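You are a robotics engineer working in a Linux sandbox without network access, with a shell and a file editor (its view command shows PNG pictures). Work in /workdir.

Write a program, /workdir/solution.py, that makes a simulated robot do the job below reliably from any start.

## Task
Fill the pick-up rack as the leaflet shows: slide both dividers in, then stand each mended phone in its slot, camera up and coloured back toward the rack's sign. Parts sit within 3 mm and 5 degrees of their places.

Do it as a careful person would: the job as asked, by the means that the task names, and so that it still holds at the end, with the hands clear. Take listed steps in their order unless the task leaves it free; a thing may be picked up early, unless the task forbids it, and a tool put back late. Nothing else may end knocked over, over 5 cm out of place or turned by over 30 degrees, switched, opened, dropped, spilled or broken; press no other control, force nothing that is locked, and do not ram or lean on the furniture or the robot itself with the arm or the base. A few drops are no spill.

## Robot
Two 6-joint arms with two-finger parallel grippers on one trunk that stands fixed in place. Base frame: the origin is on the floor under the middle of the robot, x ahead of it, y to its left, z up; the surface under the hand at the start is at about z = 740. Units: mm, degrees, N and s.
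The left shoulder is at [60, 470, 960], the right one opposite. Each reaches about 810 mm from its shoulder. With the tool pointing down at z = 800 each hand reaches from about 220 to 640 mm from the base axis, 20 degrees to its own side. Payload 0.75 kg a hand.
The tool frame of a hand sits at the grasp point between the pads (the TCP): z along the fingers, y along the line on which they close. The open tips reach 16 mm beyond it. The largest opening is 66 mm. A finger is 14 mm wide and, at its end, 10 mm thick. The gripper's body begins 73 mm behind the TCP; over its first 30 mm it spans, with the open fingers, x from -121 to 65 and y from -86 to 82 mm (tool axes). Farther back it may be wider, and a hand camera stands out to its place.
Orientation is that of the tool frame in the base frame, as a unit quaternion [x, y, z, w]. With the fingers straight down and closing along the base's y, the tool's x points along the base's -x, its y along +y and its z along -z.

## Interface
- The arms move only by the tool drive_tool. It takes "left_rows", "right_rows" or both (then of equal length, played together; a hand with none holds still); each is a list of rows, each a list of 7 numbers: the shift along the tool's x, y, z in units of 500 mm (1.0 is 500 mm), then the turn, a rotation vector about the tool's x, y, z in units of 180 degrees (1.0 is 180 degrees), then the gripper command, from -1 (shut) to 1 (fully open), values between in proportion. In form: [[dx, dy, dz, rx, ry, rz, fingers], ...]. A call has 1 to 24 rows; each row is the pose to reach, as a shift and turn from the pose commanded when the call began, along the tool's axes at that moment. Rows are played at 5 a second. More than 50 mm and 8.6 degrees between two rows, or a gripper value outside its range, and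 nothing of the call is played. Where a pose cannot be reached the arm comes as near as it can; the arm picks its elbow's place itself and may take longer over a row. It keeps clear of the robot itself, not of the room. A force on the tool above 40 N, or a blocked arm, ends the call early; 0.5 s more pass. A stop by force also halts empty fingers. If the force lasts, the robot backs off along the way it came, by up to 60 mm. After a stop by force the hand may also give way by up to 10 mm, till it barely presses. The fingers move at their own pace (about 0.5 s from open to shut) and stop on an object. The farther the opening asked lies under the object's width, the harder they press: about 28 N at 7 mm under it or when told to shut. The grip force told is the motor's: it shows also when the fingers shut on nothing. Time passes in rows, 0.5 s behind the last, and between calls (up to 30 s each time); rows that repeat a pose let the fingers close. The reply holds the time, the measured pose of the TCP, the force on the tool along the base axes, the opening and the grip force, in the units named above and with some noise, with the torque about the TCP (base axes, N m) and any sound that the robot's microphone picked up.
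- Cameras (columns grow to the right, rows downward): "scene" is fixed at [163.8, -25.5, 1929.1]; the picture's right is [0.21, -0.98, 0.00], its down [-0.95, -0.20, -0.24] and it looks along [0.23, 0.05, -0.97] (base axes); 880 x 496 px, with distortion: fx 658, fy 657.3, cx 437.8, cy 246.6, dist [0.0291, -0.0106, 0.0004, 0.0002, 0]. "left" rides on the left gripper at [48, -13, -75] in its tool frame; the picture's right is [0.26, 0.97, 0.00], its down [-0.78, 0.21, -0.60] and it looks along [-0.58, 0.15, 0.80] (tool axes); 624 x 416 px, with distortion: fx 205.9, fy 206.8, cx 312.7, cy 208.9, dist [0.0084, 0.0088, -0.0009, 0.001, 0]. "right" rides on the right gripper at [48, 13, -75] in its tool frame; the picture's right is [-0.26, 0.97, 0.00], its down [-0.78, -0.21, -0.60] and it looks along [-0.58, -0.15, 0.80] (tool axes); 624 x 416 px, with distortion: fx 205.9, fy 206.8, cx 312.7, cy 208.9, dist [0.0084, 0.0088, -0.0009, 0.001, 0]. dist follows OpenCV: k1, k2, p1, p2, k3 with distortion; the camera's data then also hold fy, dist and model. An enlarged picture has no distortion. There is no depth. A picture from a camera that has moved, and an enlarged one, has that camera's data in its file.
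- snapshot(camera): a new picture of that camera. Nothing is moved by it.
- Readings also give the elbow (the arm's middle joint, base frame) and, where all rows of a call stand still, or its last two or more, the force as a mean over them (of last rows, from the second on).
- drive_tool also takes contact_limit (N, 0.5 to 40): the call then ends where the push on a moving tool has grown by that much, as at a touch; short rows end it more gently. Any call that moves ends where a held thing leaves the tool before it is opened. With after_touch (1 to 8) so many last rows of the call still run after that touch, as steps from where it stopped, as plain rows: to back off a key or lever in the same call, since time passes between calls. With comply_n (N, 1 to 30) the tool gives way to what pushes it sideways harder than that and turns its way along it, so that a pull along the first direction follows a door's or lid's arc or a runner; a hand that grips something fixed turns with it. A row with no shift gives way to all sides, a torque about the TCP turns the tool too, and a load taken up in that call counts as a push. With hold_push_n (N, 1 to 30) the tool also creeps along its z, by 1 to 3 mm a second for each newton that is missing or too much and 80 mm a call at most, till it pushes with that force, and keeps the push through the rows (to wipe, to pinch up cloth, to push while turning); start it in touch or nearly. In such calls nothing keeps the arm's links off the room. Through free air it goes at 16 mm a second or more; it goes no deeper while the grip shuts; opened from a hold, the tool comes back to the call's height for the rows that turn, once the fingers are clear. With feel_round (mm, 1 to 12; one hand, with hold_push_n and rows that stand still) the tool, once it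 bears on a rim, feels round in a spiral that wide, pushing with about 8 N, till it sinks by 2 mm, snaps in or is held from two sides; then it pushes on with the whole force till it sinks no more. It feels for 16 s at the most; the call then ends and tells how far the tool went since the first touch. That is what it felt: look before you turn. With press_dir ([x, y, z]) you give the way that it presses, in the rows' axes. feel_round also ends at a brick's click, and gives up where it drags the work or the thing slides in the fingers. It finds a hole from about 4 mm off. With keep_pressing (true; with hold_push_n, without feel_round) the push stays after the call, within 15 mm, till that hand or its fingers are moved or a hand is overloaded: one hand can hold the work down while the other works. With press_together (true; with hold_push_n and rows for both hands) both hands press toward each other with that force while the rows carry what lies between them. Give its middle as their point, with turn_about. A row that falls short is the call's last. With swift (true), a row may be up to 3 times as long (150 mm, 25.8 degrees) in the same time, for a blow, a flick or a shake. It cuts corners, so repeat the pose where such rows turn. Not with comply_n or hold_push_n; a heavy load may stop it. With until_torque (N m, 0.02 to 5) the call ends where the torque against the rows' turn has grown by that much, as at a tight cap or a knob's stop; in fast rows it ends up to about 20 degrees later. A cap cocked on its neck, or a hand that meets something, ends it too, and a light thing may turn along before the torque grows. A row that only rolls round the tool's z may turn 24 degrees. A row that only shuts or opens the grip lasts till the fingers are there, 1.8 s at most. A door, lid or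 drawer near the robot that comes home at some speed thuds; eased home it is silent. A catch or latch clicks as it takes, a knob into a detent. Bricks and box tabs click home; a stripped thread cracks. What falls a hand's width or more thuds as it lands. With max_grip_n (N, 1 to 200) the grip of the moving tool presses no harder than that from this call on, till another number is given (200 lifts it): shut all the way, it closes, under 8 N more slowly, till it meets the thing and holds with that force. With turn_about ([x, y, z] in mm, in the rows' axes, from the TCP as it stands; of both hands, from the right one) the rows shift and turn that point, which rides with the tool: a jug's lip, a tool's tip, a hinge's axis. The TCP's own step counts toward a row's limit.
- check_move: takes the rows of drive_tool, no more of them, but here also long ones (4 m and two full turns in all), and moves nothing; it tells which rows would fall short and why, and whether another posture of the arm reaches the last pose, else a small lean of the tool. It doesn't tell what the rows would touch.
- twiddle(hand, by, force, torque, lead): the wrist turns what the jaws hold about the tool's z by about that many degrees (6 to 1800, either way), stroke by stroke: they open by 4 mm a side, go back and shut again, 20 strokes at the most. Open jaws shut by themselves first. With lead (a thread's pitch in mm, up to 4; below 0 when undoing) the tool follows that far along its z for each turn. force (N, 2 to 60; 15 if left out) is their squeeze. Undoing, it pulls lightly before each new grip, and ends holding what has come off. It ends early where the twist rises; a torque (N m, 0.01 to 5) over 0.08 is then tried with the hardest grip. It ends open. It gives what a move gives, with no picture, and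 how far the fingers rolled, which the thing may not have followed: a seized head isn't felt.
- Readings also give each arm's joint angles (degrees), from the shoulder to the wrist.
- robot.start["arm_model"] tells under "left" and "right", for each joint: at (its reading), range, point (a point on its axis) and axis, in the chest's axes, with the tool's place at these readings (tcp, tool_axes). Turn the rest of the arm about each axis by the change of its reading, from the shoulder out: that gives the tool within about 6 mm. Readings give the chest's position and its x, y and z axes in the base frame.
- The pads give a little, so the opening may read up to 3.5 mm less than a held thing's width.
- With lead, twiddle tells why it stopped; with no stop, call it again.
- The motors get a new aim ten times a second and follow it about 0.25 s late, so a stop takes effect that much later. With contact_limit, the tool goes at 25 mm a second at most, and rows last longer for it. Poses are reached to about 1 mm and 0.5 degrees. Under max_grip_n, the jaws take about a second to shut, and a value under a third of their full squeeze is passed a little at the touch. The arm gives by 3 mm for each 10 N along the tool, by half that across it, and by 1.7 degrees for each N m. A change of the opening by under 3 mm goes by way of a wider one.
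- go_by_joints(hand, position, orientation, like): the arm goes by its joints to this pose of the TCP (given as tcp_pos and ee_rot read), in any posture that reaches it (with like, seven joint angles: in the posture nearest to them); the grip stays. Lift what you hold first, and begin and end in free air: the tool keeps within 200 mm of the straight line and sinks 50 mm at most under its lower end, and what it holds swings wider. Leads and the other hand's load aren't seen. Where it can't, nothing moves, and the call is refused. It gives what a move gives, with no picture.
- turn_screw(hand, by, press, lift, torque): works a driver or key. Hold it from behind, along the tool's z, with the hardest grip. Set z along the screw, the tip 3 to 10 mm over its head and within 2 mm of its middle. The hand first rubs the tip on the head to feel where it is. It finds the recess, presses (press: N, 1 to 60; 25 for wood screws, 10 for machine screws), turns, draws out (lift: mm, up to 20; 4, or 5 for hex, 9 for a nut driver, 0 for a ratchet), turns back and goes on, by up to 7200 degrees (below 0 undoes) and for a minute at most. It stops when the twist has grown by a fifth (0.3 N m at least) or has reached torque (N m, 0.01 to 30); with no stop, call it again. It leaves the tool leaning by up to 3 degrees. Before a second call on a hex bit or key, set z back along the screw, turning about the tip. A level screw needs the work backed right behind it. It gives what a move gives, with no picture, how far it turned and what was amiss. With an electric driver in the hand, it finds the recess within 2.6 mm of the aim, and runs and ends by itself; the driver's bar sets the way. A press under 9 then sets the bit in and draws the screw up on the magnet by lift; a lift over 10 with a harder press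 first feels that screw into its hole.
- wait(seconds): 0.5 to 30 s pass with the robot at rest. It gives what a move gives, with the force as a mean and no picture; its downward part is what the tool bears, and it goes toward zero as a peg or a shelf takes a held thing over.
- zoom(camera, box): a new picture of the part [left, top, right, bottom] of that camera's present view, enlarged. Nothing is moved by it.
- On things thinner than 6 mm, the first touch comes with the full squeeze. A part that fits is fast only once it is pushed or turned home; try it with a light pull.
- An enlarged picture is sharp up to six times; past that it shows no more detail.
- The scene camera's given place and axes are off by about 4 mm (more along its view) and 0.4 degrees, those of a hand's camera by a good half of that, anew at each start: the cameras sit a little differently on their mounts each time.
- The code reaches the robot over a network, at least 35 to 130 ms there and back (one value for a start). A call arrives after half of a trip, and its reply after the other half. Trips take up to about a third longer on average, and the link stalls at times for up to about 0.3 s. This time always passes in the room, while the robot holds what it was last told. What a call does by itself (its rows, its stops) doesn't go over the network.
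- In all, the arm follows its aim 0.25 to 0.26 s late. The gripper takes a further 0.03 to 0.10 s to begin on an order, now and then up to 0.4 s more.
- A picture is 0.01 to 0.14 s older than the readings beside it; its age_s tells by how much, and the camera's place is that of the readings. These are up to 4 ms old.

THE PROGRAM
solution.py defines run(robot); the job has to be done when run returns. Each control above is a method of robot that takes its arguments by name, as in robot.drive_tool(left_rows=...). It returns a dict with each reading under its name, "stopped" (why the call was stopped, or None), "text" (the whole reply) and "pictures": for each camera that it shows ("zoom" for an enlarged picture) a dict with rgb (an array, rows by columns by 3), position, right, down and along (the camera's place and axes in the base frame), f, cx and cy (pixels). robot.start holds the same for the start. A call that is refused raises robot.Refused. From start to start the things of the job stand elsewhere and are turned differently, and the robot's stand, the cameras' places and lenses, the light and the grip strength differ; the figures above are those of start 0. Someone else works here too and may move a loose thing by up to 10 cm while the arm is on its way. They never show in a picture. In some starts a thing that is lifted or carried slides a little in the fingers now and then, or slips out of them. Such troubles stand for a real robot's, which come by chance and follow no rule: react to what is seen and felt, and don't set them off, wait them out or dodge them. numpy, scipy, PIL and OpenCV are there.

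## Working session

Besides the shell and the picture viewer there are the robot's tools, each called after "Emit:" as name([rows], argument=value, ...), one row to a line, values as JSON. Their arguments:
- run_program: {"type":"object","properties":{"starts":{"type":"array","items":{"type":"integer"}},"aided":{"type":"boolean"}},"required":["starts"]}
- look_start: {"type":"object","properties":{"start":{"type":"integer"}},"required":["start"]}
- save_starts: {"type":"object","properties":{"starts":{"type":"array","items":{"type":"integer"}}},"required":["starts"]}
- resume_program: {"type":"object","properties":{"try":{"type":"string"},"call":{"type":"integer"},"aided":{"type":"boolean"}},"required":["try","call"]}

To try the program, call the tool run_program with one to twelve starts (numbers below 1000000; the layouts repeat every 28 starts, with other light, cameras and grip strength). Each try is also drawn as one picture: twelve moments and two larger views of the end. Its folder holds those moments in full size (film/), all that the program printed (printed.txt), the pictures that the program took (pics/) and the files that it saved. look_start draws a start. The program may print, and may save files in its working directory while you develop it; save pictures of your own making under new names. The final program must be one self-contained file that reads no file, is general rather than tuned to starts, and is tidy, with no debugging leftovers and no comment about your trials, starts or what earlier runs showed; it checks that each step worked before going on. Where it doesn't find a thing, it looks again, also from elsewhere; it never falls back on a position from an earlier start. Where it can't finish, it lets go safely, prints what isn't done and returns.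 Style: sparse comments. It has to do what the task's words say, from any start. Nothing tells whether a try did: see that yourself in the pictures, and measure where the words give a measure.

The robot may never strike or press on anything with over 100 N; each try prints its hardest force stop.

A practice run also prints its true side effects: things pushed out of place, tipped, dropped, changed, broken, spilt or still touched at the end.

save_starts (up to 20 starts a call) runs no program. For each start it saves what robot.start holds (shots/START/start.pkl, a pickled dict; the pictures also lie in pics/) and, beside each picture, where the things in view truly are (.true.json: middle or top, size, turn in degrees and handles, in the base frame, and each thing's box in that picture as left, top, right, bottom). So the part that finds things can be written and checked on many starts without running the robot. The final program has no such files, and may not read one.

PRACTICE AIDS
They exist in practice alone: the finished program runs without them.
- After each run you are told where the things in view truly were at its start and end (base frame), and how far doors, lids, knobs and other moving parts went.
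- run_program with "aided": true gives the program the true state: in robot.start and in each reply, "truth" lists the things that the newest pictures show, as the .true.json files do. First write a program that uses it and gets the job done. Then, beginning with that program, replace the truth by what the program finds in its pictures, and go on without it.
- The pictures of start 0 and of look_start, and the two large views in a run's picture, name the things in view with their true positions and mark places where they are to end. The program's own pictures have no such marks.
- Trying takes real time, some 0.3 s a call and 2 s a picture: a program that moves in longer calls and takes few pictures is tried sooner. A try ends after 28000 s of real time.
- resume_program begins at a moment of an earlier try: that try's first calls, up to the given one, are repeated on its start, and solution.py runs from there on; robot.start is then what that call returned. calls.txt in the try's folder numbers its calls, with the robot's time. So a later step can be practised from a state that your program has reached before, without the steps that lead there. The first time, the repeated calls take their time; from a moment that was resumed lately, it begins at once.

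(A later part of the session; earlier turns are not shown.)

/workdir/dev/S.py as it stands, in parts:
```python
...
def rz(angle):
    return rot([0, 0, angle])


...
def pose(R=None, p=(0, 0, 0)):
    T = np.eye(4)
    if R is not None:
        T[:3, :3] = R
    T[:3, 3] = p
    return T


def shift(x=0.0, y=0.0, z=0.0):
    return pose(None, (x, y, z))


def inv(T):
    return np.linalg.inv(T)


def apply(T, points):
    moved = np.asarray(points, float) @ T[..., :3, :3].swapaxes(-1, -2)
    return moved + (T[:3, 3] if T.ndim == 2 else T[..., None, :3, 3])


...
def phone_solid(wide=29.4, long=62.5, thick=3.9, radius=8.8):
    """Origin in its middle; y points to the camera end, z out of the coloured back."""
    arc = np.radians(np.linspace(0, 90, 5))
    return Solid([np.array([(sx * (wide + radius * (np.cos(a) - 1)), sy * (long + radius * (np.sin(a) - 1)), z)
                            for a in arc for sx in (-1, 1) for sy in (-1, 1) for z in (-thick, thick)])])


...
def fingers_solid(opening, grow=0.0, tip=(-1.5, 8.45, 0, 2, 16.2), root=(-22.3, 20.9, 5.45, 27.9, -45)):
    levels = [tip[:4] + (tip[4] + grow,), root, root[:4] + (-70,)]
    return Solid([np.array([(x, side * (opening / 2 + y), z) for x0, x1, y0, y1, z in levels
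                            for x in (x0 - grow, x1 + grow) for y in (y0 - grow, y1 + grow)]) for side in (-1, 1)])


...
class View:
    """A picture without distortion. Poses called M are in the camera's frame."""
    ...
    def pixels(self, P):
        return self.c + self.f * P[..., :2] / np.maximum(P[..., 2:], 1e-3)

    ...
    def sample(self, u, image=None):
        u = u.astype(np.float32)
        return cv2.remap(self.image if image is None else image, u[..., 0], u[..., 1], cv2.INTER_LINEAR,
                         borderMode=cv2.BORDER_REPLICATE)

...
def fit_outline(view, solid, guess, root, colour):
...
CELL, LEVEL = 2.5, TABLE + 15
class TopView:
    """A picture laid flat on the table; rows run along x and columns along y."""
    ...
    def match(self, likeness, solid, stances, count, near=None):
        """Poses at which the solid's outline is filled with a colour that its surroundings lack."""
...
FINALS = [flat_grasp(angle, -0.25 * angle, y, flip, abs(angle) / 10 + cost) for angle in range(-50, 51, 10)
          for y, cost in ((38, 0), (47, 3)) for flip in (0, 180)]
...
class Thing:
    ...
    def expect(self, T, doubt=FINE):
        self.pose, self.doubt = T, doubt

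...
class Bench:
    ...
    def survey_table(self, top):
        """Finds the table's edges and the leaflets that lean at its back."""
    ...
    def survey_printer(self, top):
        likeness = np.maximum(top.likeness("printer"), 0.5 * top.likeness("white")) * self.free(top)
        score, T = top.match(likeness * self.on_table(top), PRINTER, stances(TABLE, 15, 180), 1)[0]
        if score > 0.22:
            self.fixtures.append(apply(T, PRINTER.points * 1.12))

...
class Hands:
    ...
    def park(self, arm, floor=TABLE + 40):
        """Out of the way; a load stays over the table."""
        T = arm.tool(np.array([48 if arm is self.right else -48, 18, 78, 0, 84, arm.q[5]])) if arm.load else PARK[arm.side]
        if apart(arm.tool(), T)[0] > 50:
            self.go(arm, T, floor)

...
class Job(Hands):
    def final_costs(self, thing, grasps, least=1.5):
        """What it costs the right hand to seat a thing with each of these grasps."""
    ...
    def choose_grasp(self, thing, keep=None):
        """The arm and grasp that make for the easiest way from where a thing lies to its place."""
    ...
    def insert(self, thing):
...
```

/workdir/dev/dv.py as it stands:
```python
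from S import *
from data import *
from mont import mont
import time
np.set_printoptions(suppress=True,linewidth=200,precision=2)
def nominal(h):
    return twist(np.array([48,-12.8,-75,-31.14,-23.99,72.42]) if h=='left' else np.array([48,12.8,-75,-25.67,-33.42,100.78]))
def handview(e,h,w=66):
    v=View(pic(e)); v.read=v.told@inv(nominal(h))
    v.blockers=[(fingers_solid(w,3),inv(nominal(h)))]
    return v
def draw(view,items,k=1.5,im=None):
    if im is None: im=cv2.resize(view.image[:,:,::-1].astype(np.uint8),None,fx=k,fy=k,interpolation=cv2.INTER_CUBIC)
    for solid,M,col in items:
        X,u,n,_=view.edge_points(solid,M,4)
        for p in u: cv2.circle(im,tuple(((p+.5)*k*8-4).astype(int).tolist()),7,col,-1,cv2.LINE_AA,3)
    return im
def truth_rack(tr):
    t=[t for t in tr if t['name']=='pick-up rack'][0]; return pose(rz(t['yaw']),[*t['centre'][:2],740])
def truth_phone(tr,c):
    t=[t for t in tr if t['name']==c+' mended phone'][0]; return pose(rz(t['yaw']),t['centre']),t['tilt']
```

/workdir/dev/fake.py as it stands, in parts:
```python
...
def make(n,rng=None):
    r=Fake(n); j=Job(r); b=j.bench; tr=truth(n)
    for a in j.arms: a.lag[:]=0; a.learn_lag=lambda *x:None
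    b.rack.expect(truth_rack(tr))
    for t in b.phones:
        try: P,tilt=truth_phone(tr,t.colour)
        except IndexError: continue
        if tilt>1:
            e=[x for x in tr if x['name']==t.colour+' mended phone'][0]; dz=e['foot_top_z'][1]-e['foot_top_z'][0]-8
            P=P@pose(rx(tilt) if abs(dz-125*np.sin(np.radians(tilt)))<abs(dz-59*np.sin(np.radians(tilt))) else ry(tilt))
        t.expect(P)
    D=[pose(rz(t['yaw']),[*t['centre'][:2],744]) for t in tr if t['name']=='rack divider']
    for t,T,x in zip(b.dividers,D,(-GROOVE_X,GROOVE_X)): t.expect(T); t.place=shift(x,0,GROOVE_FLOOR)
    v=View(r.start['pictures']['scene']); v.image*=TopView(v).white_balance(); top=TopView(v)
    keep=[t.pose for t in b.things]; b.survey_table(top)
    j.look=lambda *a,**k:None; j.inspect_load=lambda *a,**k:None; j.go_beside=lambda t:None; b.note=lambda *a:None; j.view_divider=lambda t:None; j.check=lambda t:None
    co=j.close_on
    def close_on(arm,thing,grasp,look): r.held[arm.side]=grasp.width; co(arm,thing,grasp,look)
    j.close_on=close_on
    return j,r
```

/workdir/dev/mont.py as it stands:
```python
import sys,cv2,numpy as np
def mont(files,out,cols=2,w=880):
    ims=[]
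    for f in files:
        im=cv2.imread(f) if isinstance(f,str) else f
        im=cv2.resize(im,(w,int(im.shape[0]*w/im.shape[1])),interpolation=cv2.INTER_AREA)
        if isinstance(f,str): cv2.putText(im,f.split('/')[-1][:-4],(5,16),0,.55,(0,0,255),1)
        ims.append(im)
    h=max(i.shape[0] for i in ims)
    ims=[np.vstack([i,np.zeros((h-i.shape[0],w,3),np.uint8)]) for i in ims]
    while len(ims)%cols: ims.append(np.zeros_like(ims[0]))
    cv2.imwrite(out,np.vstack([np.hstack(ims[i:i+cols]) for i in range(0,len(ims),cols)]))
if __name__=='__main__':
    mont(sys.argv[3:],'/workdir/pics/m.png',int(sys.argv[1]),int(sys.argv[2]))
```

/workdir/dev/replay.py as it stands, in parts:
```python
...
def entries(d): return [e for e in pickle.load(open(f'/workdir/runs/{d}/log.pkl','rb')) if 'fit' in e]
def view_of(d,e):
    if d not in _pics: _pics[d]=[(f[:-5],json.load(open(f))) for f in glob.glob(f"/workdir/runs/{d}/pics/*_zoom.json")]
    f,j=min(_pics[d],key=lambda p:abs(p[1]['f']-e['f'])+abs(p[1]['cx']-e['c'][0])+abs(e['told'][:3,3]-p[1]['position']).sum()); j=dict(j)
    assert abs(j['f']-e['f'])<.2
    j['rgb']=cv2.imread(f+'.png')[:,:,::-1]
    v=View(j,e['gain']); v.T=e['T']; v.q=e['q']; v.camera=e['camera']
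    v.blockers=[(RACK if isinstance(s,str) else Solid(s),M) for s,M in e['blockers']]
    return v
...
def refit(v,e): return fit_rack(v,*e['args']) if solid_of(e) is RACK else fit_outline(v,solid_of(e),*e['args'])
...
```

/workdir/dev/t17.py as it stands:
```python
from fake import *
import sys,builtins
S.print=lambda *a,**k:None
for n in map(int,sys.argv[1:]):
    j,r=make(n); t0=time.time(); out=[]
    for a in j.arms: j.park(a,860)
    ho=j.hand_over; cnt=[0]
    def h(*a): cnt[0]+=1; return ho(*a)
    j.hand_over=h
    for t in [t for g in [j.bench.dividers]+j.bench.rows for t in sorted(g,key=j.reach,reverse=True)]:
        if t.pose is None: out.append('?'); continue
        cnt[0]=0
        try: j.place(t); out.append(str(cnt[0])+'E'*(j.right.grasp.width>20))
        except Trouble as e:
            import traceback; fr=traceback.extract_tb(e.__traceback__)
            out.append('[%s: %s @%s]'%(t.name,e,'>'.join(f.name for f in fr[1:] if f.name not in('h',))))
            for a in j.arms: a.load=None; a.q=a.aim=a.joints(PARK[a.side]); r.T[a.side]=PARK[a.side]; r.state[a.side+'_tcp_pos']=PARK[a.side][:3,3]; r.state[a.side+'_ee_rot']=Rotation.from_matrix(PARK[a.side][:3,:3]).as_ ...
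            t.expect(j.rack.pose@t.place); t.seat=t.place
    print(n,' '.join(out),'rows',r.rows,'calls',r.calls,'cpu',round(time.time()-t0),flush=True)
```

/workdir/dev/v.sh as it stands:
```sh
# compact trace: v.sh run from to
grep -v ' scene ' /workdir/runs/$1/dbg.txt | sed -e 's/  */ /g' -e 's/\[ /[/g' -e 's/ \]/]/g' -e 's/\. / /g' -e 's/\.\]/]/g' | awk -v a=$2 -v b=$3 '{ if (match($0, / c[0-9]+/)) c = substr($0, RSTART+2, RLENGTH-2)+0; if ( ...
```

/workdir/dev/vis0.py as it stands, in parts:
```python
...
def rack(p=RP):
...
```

View /workdir/pics/m.png

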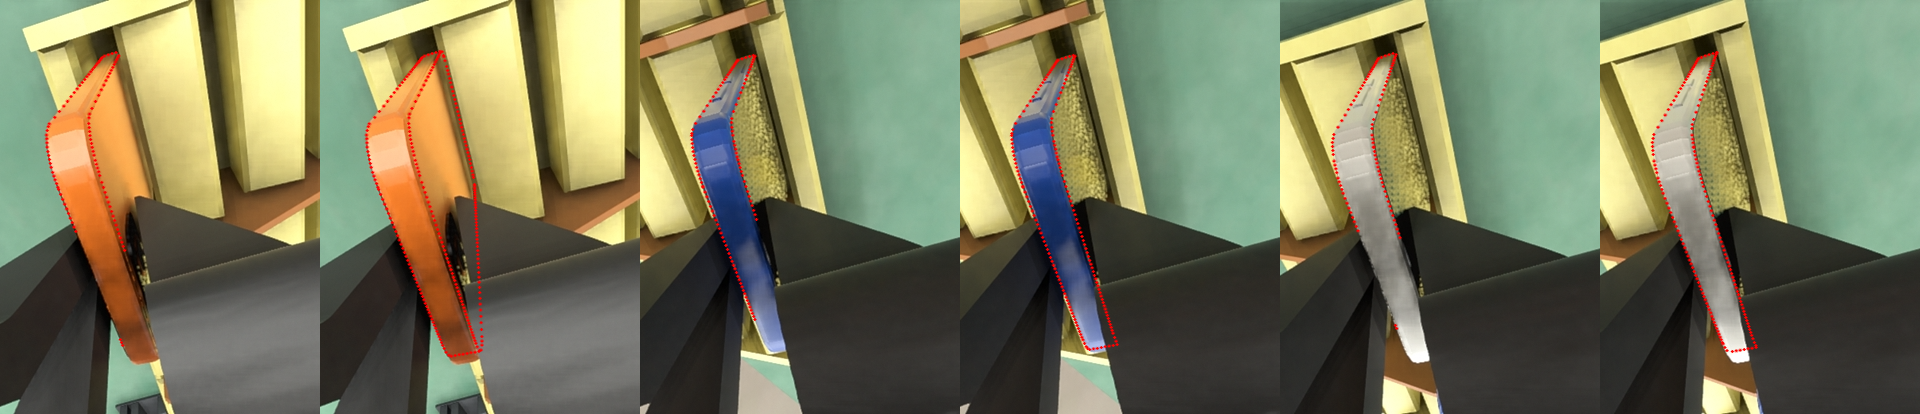

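```bash
cd /workdir/dev; cat > t31.py <<'E'
from replay import *
import S,sys,re
def errs(d):
    out={}
    for l in open(f'/workdir/runs/{d}/dbg.txt'):
        m=re.match(r'\s+f(\d+) c\d+ (\w+) (.*?) q .*err \[(.*?)\] yaw (\S+) \(tilt (\d+)/(\d+)',l)
        if m: out[int(m[1])]=(m[2],m[3],np.array(m[4].split(),float),int(m[6]),int(m[7]))
    return out
def regrow(v,g):
    s,M=v.blockers[0]; w=2*(abs(s.corners[1][:,1]).min()+1.5)
    v.blockers[0]=(fingers_solid(w,g),M); return w
if __name__=='__main__':
  for d in ['015_start10','014_start1','014_start5']:
    E=errs(d); rack=np.zeros(3)
    for e in entries(d):
        if e['n'] not in E: continue
        cam,name,err,t0,t1=E[e['n']]
        if name=='rack' and cam=='right': rack=err
        if cam=='right' and 'phone' in name and t1>85 and e['fit'][1]>.45 and e['fit'][0][2,3]<135 and e['args'][1][1,1]>3:
            v=view_of(d,e); row=[]
            for g in (1.5,0.8,0.3,0):
                v=view_of(d,e); w=regrow(v,g); f=refit(v,e)
                T=v.T@f.M
                row.append('%.2f %s'%(f.quality,((err+(T-v.T@e['fit'][0])[:3,3]-rack)@T[:3,:3]).round(1)))
            if w<12: print(d[-7:],e['n'],name[:5],' | '.join(row))
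E
python3 t31.py | sed -e 's/  */ /g'
```

```text
start10 135 orang 0.82 [-0.5 -5.8 -2.3] | 0.80 [-0.6 -5.4 -2.3] | 0.80 [-0.5 -4.5 -2.1] | 0.78 [-0.5 -4.2 -2.1]
start10 138 orang 0.78 [-1.4 -5.5 -1.9] | 0.78 [-1.2 -4.5 -1.8] | 0.76 [-1.4 -5.4 -2.1] | 0.75 [-1.2 -4.2 -2. ]
start10 141 orang 0.77 [-0.9 -5.6 -1. ] | 0.80 [-0.8 -4.8 -0.9] | 0.79 [-0.8 -4.9 -0.8] | 0.77 [-0.9 -5.7 -0.9]
start10 147 orang 0.79 [-1.5 -7.5 -0.3] | 0.79 [-1.5 -7.5 -0.4] | 0.77 [-1.5 -7.4 -0.4] | 0.76 [-1.5 -7.4 -0.4]
start10 172 blue 0.78 [-0.2 -6.3 -0.8] | 0.76 [ 0.3 -6.9 -0.5] | 0.79 [-0.3 -5.8 -1. ] | 0.79 [-0.2 -6.3 -0.9]
start10 175 blue 0.73 [ 1. -3.5 -1.1] | 0.72 [ 1.1 -3.6 -0.8] | 0.71 [ 1.1 -3.5 -0.8] | 0.70 [ 1.1 -3.2 -0.8]
start10 179 blue 0.53 [-4.9 -5. -0.4] | 0.72 [ 1.1 -3.6 -0.6] | 0.73 [ 1.1 -3.3 -0.6] | 0.72 [ 1.1 -3.6 -0.6]
start10 180 blue 0.72 [ 1. -3.2 -0.7] | 0.56 [ 1. -1.6 -0.9] | 0.58 [ 1. -1.6 -0.9] | 0.59 [ 1. -1.9 -0.8]
start10 181 blue 0.71 [ 6.8 -3.3 -0.5] | 0.72 [ 7.1 -3.4 -0.5] | 0.71 [ 6.8 -3.5 -0.4] | 0.72 [ 6.8 -4.1 -0.4]
start10 183 blue 0.48 [22.9 -5.4 -0.2] | 0.49 [22.3 -5.4 -0.2] | 0.44 [19.4 -5.4 -0.2] | 0.47 [14.9 -5.2 -0.2]
start10 187 blue 0.74 [ 1. -4.3 -0.7] | 0.75 [ 0.9 -4.4 -0.7] | 0.74 [ 1. -4.4 -0.7] | 0.74 [ 1.1 -4.7 -0.7]
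start10 190 blue 0.80 [-3.9 -3.5 -0.7] | 0.80 [-3.9 -3.7 -0.6] | 0.79 [-3.9 -3.6 -0.7] | 0.80 [-3.9 -3.6 -0.7]
start10 193 blue 0.75 [-4.3 -3.2 -1.2] | 0.75 [-4.4 -3.2 -1.2] | 0.61 [-4.5 -2.2 -1.4] | 0.62 [-4.5 -2.2 -1.4]
start10 208 white 0.90 [ 1. -6.4 -0.1] | 0.89 [ 1. -6.3 -0.1] | 0.89 [ 0.9 -6. -0.2] | 0.88 [ 0.8 -5.2 -0.4]
start10 211 white 0.86 [ 0.9 -6.4 -1.1] | 0.85 [ 1. -6.4 -1.1] | 0.85 [ 1. -6.4 -1.1] | 0.85 [ 0.9 -6.2 -1.2]
start10 214 white 0.85 [ 1.9 -7. -1. ] | 0.85 [ 1.9 -7. -0.9] | 0.85 [ 1.9 -6.8 -1. ] | 0.85 [ 1.9 -6.8 -1. ]
```

```bash
cd /workdir/dev; cat > t32.py <<'E'
from t31 import *
d='015_start10'; E=errs(d); rack=np.zeros(3); ents=[]
for e in entries(d):
    if e['n'] not in E: continue
    cam,name,err,t0,t1=E[e['n']]
    if name=='rack' and cam=='right': rack=err
    if e['n'] in (135,138,141,147,150,153,156,172,175,187,208,211,214): ents.append((e,err-rack))
for th,r in ((3.9,8.8),(3.7,8.8),(3.55,8.8),(3.4,8.8),(3.55,8),(3.55,9.5)):
    S.PHONE=P=phone_solid(29.4,62.5,th,r); out=[]
    for e,err in ents:
        v=view_of(d,e); regrow(v,0.3); f=fit_outline(v,P,*e['args']); T=v.T@f.M
        out.append([f.quality,*((err+(T-v.T@e['fit'][0])[:3,3])@T[:3,:3]),f.information[1,1]**.5, np.sqrt(inv(f.information+np.eye(6)*1e-3)[1,1])])
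    out=np.array(out); print(th,r,out.mean(0),out.std(0)[:4],out[:,2].round())
E
python3 t32.py; python3 - <<'E'
import cv2,sys
sys.path.insert(0,'/workdir/dev')
from replay import *
d='015_start10'; ims=[]
for e in entries(d):
    if e['n'] in (141,172,208): ims.append(cv2.resize(view_of(d,e).image[30:380,220:400,::-1].astype(np.uint8),None,fx=3,fy=3,interpolation=cv2.INTER_CUBIC))
cv2.imwrite('/workdir/pics/m.png',np.hstack(ims))
E
```

```text
3.9 8.8 [ 0.79 -0.22 -5.57 -1.22  3.73  1.76] [0.05 1.22 1.   0.72] [-5. -5. -5. -7. -6. -6. -6. -6. -4. -4. -6. -6. -7.]
3.7 8.8 [ 0.8  -0.23 -3.57 -1.2   3.92  1.66] [0.04 0.86 1.05 0.56] [-3. -2. -3. -5. -4. -4. -3. -5. -1. -3. -4. -5. -4.]
3.55 8.8 [ 0.79 -0.12 -2.18 -1.23  3.89  1.76] [0.05 0.76 1.19 0.59] [-2. -2. -2. -3. -2. -2. -2. -3.  1. -0. -3. -3. -4.]
3.4 8.8 [ 0.8  -0.34 -1.89 -1.45  4.    1.84] [0.04 0.76 1.87 0.68] [-1. -2. -3. -1. -4. -4. -4. -2.  2.  1. -1. -2. -2.]
3.55 8 [ 0.79 -0.14 -2.1  -1.21  3.88  1.83] [0.05 0.74 1.26 0.56] [-2. -1. -2. -3. -2. -2. -2. -3.  0. -0. -3. -3. -4.]
3.55 9.5 [ 0.79 -0.21 -2.19 -1.23  3.91  1.74] [0.04 0.74 1.16 0.57] [-2. -1. -2. -3. -2. -2. -1. -3.  1. -1. -3. -3. -4.]
```

View /workdir/pics/m.png

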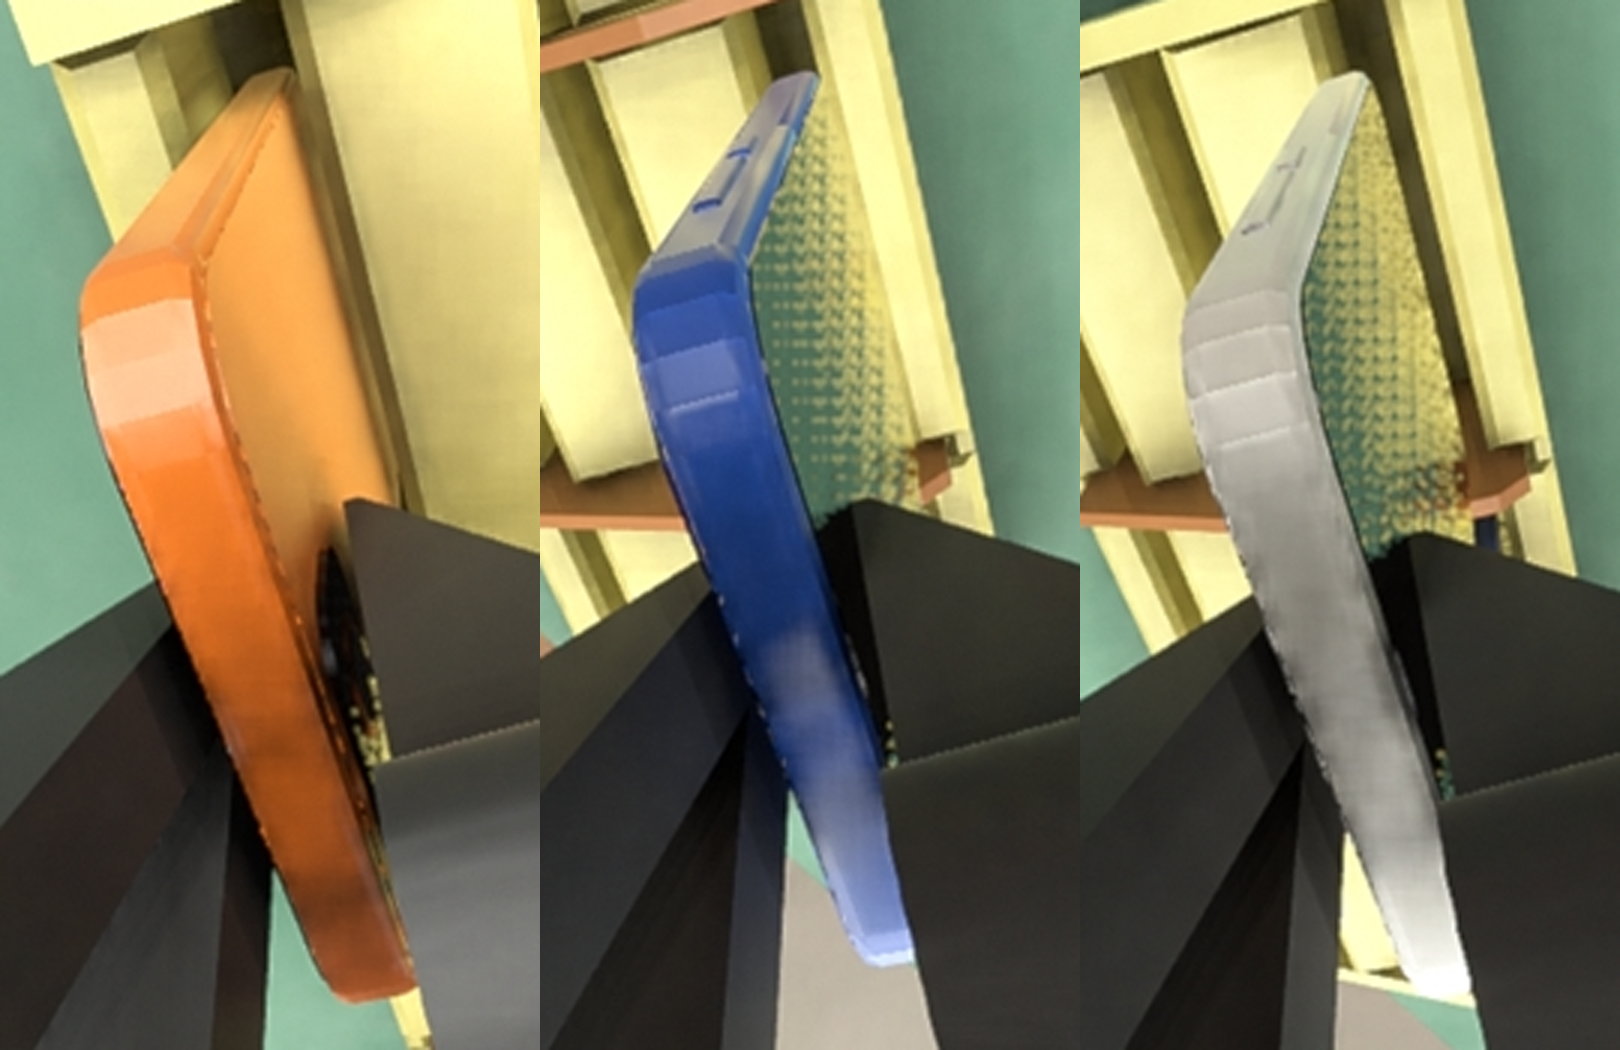

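```bash
cd /workdir/dev; sh v.sh 015_start10 255 310 150 | grep -E ' f[0-9].* right blue' | cut -c1-48 | tr '\n' ';'; echo; ls ../shots | tr '\n' ' '; python3 t17.py 10; grep -E 'scene (black|rack)' ../runs/015_start10/dbg.txt | tail -n 3; sh v.sh 015_start10 349 353
```

```text
 f166 c260 right blue phone q 0.83 col 0.2 d [4.; f167 c262 right blue phone q 0.57 col 0.2 d [-0; f168 c262 right blue phone q 0.69 col 0.5 d [-1; f169 c268 right blue phone q 0.80 col 0.8 d [1 ; f170 c268 right blue phone q 0.82 col 1.1 d [1.; f171 c272 right blue phone q 0.79 col 1.5 d [1 ; f172 c272 right blue phone q 0.78 col 1.3 d [1.; f174 c279 right blue phone q 0.49 col 2.6 d [1.; f175 c279 right blue phone q 0.54 col 3.0 d [1.; f176 c280 right blue phone q 0.25 col 1.0 d [6.; f177 c280 right blue phone q 0.09 col 5.1 d [-2; f178 c280 right blue phone q 0.09 col 5.2 d [0.; f179 c280 right blue phone q 0.53 col 1.9 d [11; f180 c280 right blue phone q 0.57 col 2.8 d [1.; f181 c280 right blue phone q 0.71 col 1.4 d [-8; f182 c280 right blue phone q 0.82 col 1.4 d [-2; f183 c280 right blue phone q 0.48 col 1.4 d [-1; f184 c280 right blue phone q 0.27 col 2.2 d [-1; f186 c291 right blue phone q 0.66 col 0.7 d [0.; f187 c291 right blue phone q 0.74 col 1.7 d [-7; f189 c296 right blue phone q 0.79 col 2.0 d [-1; f190 c296 right blue phone q 0.80 col 2.0 d [-1; f192 c300 right blue phone q 0.73 col 1.6 d [-1; f193 c300 right blue phone q 0.75 col 1.5 d [-1; f196 c307 right blue phone q 0.75 col 0.8 d [-0;
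0 1 10 11 12 13 2 3 4 5 6 7 8 9 10 0 0 1 1 1 1 1 1 2 1 1 rows 1915 calls 302 cpu 14
  f355 c459 scene black phone q 0.28 col 1.1 plain 0.98 end 2.44 d [ 0.7 -1.7  5.  -6.4  6.9  3. ] err [ 10.8 156.3   5. ] yaw 105.7 (tilt 9/0)
  f356 c460 scene black phone q 0.39 col 2.2 plain 0.03 end 4.81 d [  1.  -15.3   1.1  -3.7   0.7  -0. ] err [-253.5 -466.     1.1] yaw -1.1 (tilt 4/0)
  f357 c461 scene black phone q 0.16 col 1.0 plain 0.50 end -0.10 d [  3.7  -1.    3.1  -5.9 -15.5   5.3] err [-29.1 125.3   3.1] yaw 6.3 (tilt 17/0)
 f217 c349 right white phone q 0.68 col 0.8 d [1.4 -0.1 -0.4 0.4 0.1 -0.2] err [1.5 2.2 -0.1] yaw -0.1 (tilt 90/90)
 CHECK white phone [1.1 0.4 -0.1] 1.2 mm 0.4 deg TRUE [0.3 -0.3 -0.5] tilt 90
 > pick 349 t 419.6 black phone
 go c349-350 right at [290 -700 1030] q [-45 -6 103 -0 83 -4] off [1.1 1.1 0.1 -1.4 0.1 -0] w 25.7
 grip c350 left 66.0 w 65.8 0.1
 go c350-351 left at [641.1 253.9 831.7] q [-22 56 43 1 69 -6] off [0.2 -8.8 0 0.3 -0.1 -0] w 65.8
 f218 c352 left black phone q 0.88 col 0.8 plain 0.59 end 1.52 d [1.9 -3.5 -3.3 2.1 -0.6 1.5] err [2.2 1.9 -5.2] yaw 0.4 (tilt 1/0)
Trying again: no way to take the black phone to its place.
 > recover 352 t 427.9
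 go c352-353 left at [290 700 1030] q [46 -6 103 -3 84 4] off [1.2 3.1 0.5 0.3 0.2 1.1] w 65.8
 > pick 371 t 432.8 black phone
Trying again: no way to take the black phone to its place.
 > recover 371 t 432.8
 > pick 386 t 432.8 black phone
```

View /workdir/runs/015_start10/film.png

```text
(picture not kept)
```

```bash
cd /workdir/dev; grep -E 'scene (black|rack)' ../runs/015_start10/dbg.txt | sed -e 's/  */ /g' -e 's/ d \[[^]]*\]//' | head -40; cat > t33.py <<'E'
from fake import *
j,r=make(10); b=j.bench
for t in b.dividers+b.rows[0]: t.seat=t.place; t.expect(b.rack.pose@t.place)
for dx,dy,a in ((0,0,0),(-4,1,1),(4,0,-1)):
    keep=b.rack.pose; b.rack.pose=shift(dx,dy)@keep@pose(rz(a))
    for t in b.dividers+b.rows[0]: t.expect(b.rack.pose@t.place)
    for t in b.rows[1]:
        c=j.final_costs(t,FINALS); print(t.name,np.isfinite(c).sum(),c.min(), [k for k in np.flatnonzero(np.isfinite(c))])
    b.rack.pose=keep
E
python3 t33.py | sed -e 's/np.int64//g'
```

```text
 f001 c5 scene rack q 0.39 err [6.3 1.3 2.9] yaw -179.9 (tilt 3/0)
 f002 c5 scene rack q 0.69 err [1.3 1.2 0.9] yaw 0.2 (tilt 0/0)
 f003 c6 scene rack q 0.13 err [275.3 264.6 17.3] yaw 109.5 (tilt 1/0)
 f004 c6 scene rack q 0.15 err [234.2 259.4 -2.4] yaw -64.9 (tilt 1/0)
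 f005 c7 scene rack q 0.17 err [-108. 51.9 -0.6] yaw -179.8 (tilt 1/0)
 f006 c7 scene rack q 0.19 err [-109.3 50. -0.2] yaw 0.2 (tilt 1/0)
 f007 c8 scene rack q 0.12 err [ 46.2 -101.5 -5.2] yaw 90.7 (tilt 1/0)
 f008 c8 scene rack q 0.08 err [ 41.9 -99.5 -6.3] yaw -90.5 (tilt 1/0)
 f017 c14 scene black phone q 0.67 col 0.2 plain 0.99 end 2.43 err [-2. 0.8 1.3] yaw -0.8 (tilt 3/0)
 f018 c15 scene black phone q 0.27 col 1.1 plain 0.98 end 2.42 err [ 11.8 158.3 4.3] yaw 105.7 (tilt 10/0)
 f019 c16 scene black phone q 0.19 col 2.8 plain 0.04 end -0.17 err [-289.1 -451.9 -1.6] yaw -0.1 (tilt 29/0)
 f020 c17 scene black phone q 0.59 col 1.5 plain 0.22 end -0.63 err [-254.1 -124. -0.1] yaw 12.2 (tilt 2/0)
 f042 c30 scene rack q 0.69 err [1.3 1.2 1. ] yaw 0.2 (tilt 0/0)
 f051 c47 scene rack q 0.68 err [-0.5 0.8 0.4] yaw 0.2 (tilt 0/0)
 f064 c67 scene rack q 0.69 err [0.2 0.7 1. ] yaw 0.1 (tilt 0/0)
 f076 c76 scene black phone q 0.68 col 0.2 plain 0.99 end 2.43 err [-2.1 0.5 -0.6] yaw -1.1 (tilt 3/0)
 f077 c77 scene black phone q 0.28 col 1.1 plain 0.98 end 2.44 err [ 10.9 156.8 5. ] yaw 106.1 (tilt 11/0)
 f078 c78 scene black phone q 0.20 col 2.8 plain 0.04 end 0.11 err [-285.9 -453.5 -0.9] yaw 0.2 (tilt 29/0)
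 f079 c79 scene black phone q 0.59 col 1.5 plain 0.22 end -0.63 err [-254.7 -124.6 -0.3] yaw 12.0 (tilt 2/0)
 f219 c355 scene rack q 0.59 err [-0. 1.1 1.3] yaw -0.2 (tilt 0/0)
 f220 c355 scene rack q 0.60 err [0.1 1. 1. ] yaw -0.2 (tilt 0/0)
 f221 c356 scene rack q 0.47 err [ 1.4 3.2 -16.8] yaw 179.8 (tilt 4/0)
 f222 c356 scene rack q 0.61 err [-0. 1.1 1.3] yaw -0.2 (tilt 0/0)
 f223 c357 scene rack q 0.15 err [278.5 255.7 15.9] yaw 109.9 (tilt 2/0)
 f224 c357 scene rack q 0.21 err [239.7 257.6 -8.4] yaw -66.0 (tilt 0/0)
 f225 c358 scene rack q 0.06 err [ 73.4 -109.6 -2.2] yaw 85.3 (tilt 2/0)
 f226 c358 scene rack q 0.05 err [ 95.8 -103.7 4.8] yaw -100.4 (tilt 1/0)
 f227 c359 scene rack q 0.10 err [-163. 71.6 -5.1] yaw -179.2 (tilt 2/0)
 f228 c359 scene rack q 0.13 err [-160.9 69.2 -2.5] yaw 0.3 (tilt 3/0)
 f235 c365 scene black phone q 0.71 col 0.2 plain 0.99 end 2.44 err [-4. -2.4 6.6] yaw -1.3 (tilt 3/0)
 f236 c366 scene black phone q 0.30 col 1.1 plain 0.98 end 2.45 err [ 10.7 157.1 5.3] yaw 106.4 (tilt 11/0)
 f237 c367 scene black phone q 0.40 col 2.2 plain 0.03 end 4.80 err [-254.2 -465.9 2.6] yaw -0.4 (tilt 5/0)
 f238 c368 scene black phone q 0.16 col 0.9 plain 0.50 end -0.11 err [-29.4 124.5 4. ] yaw 5.4 (tilt 17/0)
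 f243 c373 scene rack q 0.59 err [0. 1. 1.2] yaw -0.2 (tilt 0/0)
 f244 c373 scene rack q 0.60 err [-0. 1.1 1.3] yaw -0.2 (tilt 0/0)
 f245 c374 scene rack q 0.39 err [-1.2 4. -8.6] yaw 179.8 (tilt 3/0)
 f246 c374 scene rack q 0.61 err [0. 1. 1.1] yaw -0.2 (tilt 0/0)
 f247 c375 scene rack q 0.15 err [277.7 255.7 17.9] yaw 109.7 (tilt 2/0)
 f248 c375 scene rack q 0.21 err [239.2 257.6 -7.3] yaw -66.1 (tilt 0/0)
 f249 c376 scene rack q 0.06 err [ 73.2 -109.4 -2.7] yaw 85.2 (tilt 2/0)
green phone 45 0.0 [(10), (12), (13), (14), (15), (16), (17), (18), (19), (20), (21), (22), (23), (24), (25), (26), (27), (28), (29), (30), (31), (32), (33), (34), (35), (36), (37), (38), (39), (40), (41), (42), (43), (50), (51), (52), (53), (54), (55), (56), (57), (58), (59), (60), (61)]
pink phone 34 0.0 [(10), (12), (13), (14), (15), (16), (17), (18), (19), (20), (21), (22), (23), (24), (25), (26), (27), (28), (29), (30), (31), (35), (50), (51), (52), (53), (54), (55), (56), (57), (58), (59), (60), (61)]
black phone 29 0.0 [(16), (17), (18), (19), (20), (21), (22), (23), (24), (25), (26), (27), (28), (29), (30), (31), (35), (50), (51), (52), (53), (54), (55), (56), (57), (58), (59), (60), (61)]
green phone 45 0.0 [(10), (12), (13), (14), (15), (16), (17), (18), (19), (20), (21), (22), (23), (24), (25), (26), (27), (28), (29), (30), (31), (32), (33), (34), (35), (36), (37), (38), (39), (40), (41), (42), (43), (50), (51), (52), (53), (54), (55), (56), (57), (58), (59), (60), (61)]
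pink phone 34 0.0 [(10), (12), (13), (14), (15), (16), (17), (18), (19), (20), (21), (22), (23), (24), (25), (26), (27), (28), (29), (30), (31), (35), (50), (51), (52), (53), (54), (55), (56), (57), (58), (59), (60), (61)]
black phone 29 0.0 [(16), (17), (18), (19), (20), (21), (22), (23), (24), (25), (26), (27), (28), (29), (30), (31), (35), (50), (51), (52), (53), (54), (55), (56), (57), (58), (59), (60), (61)]
green phone 45 0.0 [(10), (12), (13), (14), (15), (16), (17), (18), (19), (20), (21), (22), (23), (24), (25), (26), (27), (28), (29), (30), (31), (32), (33), (34), (35), (36), (37), (38), (39), (40), (41), (42), (43), (50), (51), (52), (53), (54), (55), (56), (57), (58), (59), (60), (61)]
pink phone 34 0.0 [(10), (12), (13), (14), (15), (16), (17), (18), (19), (20), (21), (22), (23), (24), (25), (26), (27), (28), (29), (30), (31), (35), (50), (51), (52), (53), (54), (55), (56), (57), (58), (59), (60), (61)]
black phone 29 0.0 [(16), (17), (18), (19), (20), (21), (22), (23), (24), (25), (26), (27), (28), (29), (30), (31), (35), (50), (51), (52), (53), (54), (55), (56), (57), (58), (59), (60), (61)]
```

```bash
cd /workdir/dev; sed -i 's/keep=\[t.pose for t in b.things\]; b.survey_table(top)/b.survey_table(top); b.survey_printer(top)/' fake.py; cat > t33.py <<'E'
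from fake import *
from replay import entries,view_of
d='015_start10'; E={e['n']:e for e in entries(d)}
j,r=make(10); b=j.bench
for a in j.arms: j.park(a,860)
print([f.mean(0) for f in b.fixtures])
# the overview of call 354
import json,glob
e=E[219]; print(e['call'])
fs=sorted(glob.glob(f'/workdir/runs/{d}/pics/*_zoom.json')); js=[json.load(open(f)) for f in fs]
k=min(range(len(fs)),key=lambda k:abs(js[k]['f']-e['f'])+abs(js[k]['cx']-e['c'][0])+abs(e['told'][:3,3]-js[k]['position']).sum()+1e-3*abs(k-150))
jj=dict(js[k-1]); jj['rgb']=cv2.imread(fs[k-1][:-5]+'.png')[:,:,::-1]; v=View(jj,e['gain']); v.T=e['T']@inv(e['told'])@v.told; top=TopView(v)
b.rack.expect(e['T']@e['fit'][0])
for t in b.dividers+b.rows[0]: t.seat=t.place; t.expect(b.rack.pose@t.place)
b.fixtures=[]; b.survey_table(top); b.survey_printer(top)
print([f.mean(0) for f in b.fixtures])
t=b.rows[1][2]
for n in 218,235:
    t.expect(E[n]['T']@E[n]['fit'][0]); print(t.pose[:3,3])
    try: print(j.choose_grasp(t)[0].side)
    except Trouble as x: print(x)
im=top.image[:,:,::-1].astype(np.uint8).copy()
for f in b.fixtures:
    cv2.polylines(im,[cv2.convexHull(((f[:,:2]-top.corner)/CELL)[:,::-1].astype(np.int32))],True,(0,0,255))
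cv2.imwrite('/workdir/pics/m.png',cv2.resize(im[::-1,::-1],None,fx=2,fy=2))
E
python3 t33.py
```

```text
[array([863.25,  49.25, 833.33]), array([585. , 412.5, 787.6])]
355
[array([865.96,  59.23, 833.33]), array([585. , 407.5, 787.6])]
[618.24 264.92 749.78]
no way to take the black phone to its place
[611.99 260.56 761.56]
left
```

View /workdir/pics/m.png

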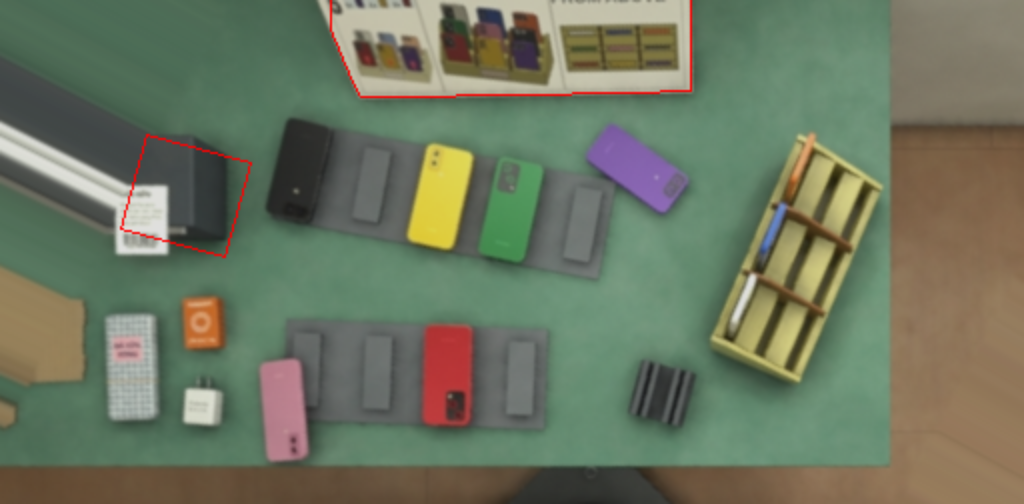

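```bash
cd /workdir/runs/015_start5; python3 ../../dev/mont.py 3 600 f098_*.jpg f134_*.jpg f167_*.jpg f169_*.jpg f178_*.jpg f180_*.jpg; grep -E 'scene .* divider' dbg.txt | sed -e 's/  */ /g' | head -12
```

```text
 f026 c21 scene left divider q 0.67 col 0.2 d [-0.2 2.4 5.9 1.1 1.1 0.4] err [ 1.9 -5.3 5.9] yaw 1.4 (tilt 2/2)
 f027 c21 scene left divider q 0.28 col 0.2 d [-0. -1.1 7.1 0.1 -1.1 -0.6] err [ 1.7 -5.5 7.1] yaw -179.6 (tilt 1/2)
 f028 c22 scene left divider q 0.69 col 0.2 d [2.1 1.7 6. 0.9 0.7 1.3] err [ 1.2 -6.4 6. ] yaw 1.3 (tilt 1/2)
 f029 c22 scene left divider q 0.26 col 0.3 d [-2.3 -1.2 4.5 -0.2 -1.5 0.3] err [ 0.8 -7.2 4.5] yaw -179.7 (tilt 2/2)
 f030 c23 scene left divider q 0.21 col 0.7 d [-2.1 4.5 2.4 0.1 -0.2 -2.9] err [ 237.8 -371.5 2.4] yaw 25.1 (tilt 0/2)
 f031 c23 scene left divider q 0.24 col 0.7 d [ 1.9 -0. -0.5 -0.2 0.1 -2.9] err [ 233.3 -372.1 -0.5] yaw -154.9 (tilt 0/2)
 f032 c24 scene left divider q 0.21 col 0.7 d [-2.2 4.9 2.1 0. -0. 0. ] err [ 175.9 -371.7 2.1] yaw 25.0 (tilt 0/2)
 f033 c24 scene left divider q 0.24 col 0.7 d [ 2.2 -4.4 1.9 -0. 0. 0. ] err [ 175.4 -371.8 1.9] yaw -155.0 (tilt 0/2)
 f034 c25 scene right divider q 0.67 col 0.2 d [-0.3 2.5 5.1 1.3 1.1 0.3] err [ 2. -5.1 5.1] yaw 1.3 (tilt 2/2)
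 f035 c25 scene right divider q 0.28 col 0.2 d [-0.3 -1.3 9.1 -0. 0.1 -0.7] err [ 2.1 -4.8 9.1] yaw -179.7 (tilt 0/2)
 f036 c26 scene right divider q 0.21 col 0.7 d [-2.1 4.5 2.4 0.1 -0.2 -2.9] err [ 237.9 -371.5 2.4] yaw 25.1 (tilt 0/2)
 f037 c26 scene right divider q 0.24 col 0.7 d [ 1.9 -0. -0.5 -0.1 0.2 -2.9] err [ 233.3 -372. -0.5] yaw -154.9 (tilt 0/2)
```

View /workdir/pics/m.png

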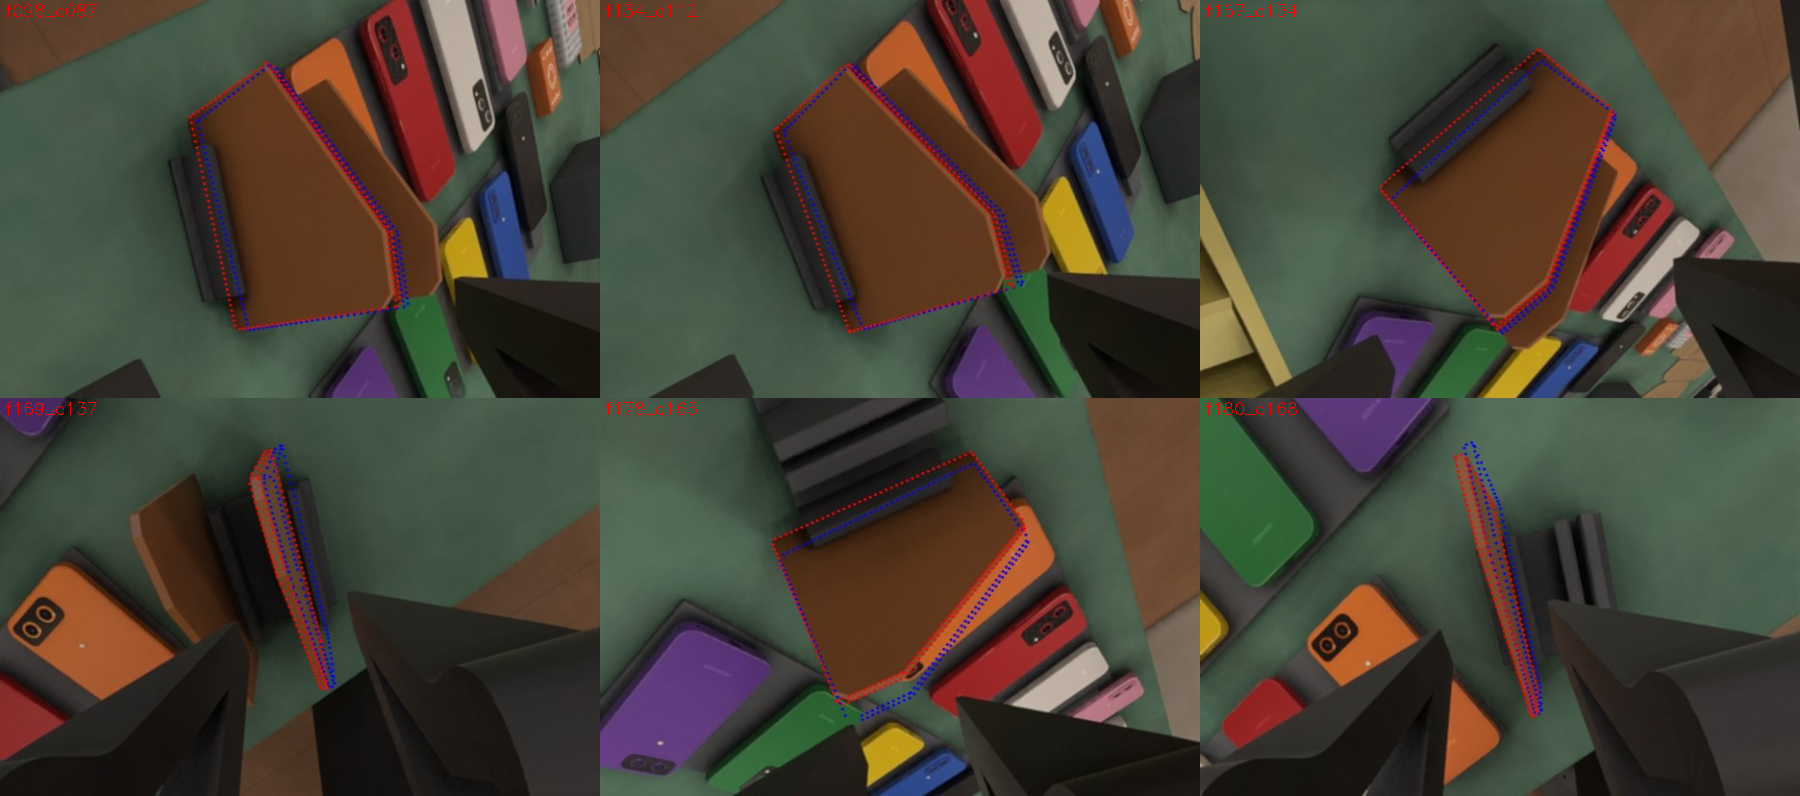

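```bash
cd /workdir/dev; cat > t34.py <<'E'
from replay import *
ims=[]
for d,n in (('015_start5',178),('015_start5',167),('015_start1',76)):
    e=[e for e in entries(d) if e['n']==n][0]; v=view_of(d,e); M=e['fit'][0]
    s=np.sign(inv(M)[0,3]); z,y=np.mgrid[115:-10:-.2,-62:62:.2]
    im=(v.sample(v.pixels(apply(M,np.dstack([np.full(y.shape,1.5*s),y,z]))))[:,:,::-1]*1.7).clip(0,255).astype(np.uint8)
    P=np.array([(-52.5,0),(-52.5,56.6),(24,104),(52.5,104),(52.5,0)])
    cv2.polylines(im,[np.c_[(P[:,0]+62)*5,(115-P[:,1])*5].astype(np.int32)],True,(0,0,255))
    ims.append(im)
cv2.imwrite('/workdir/pics/m.png',np.hstack(ims))
E
python3 t34.py
```

```text
(no output)
```

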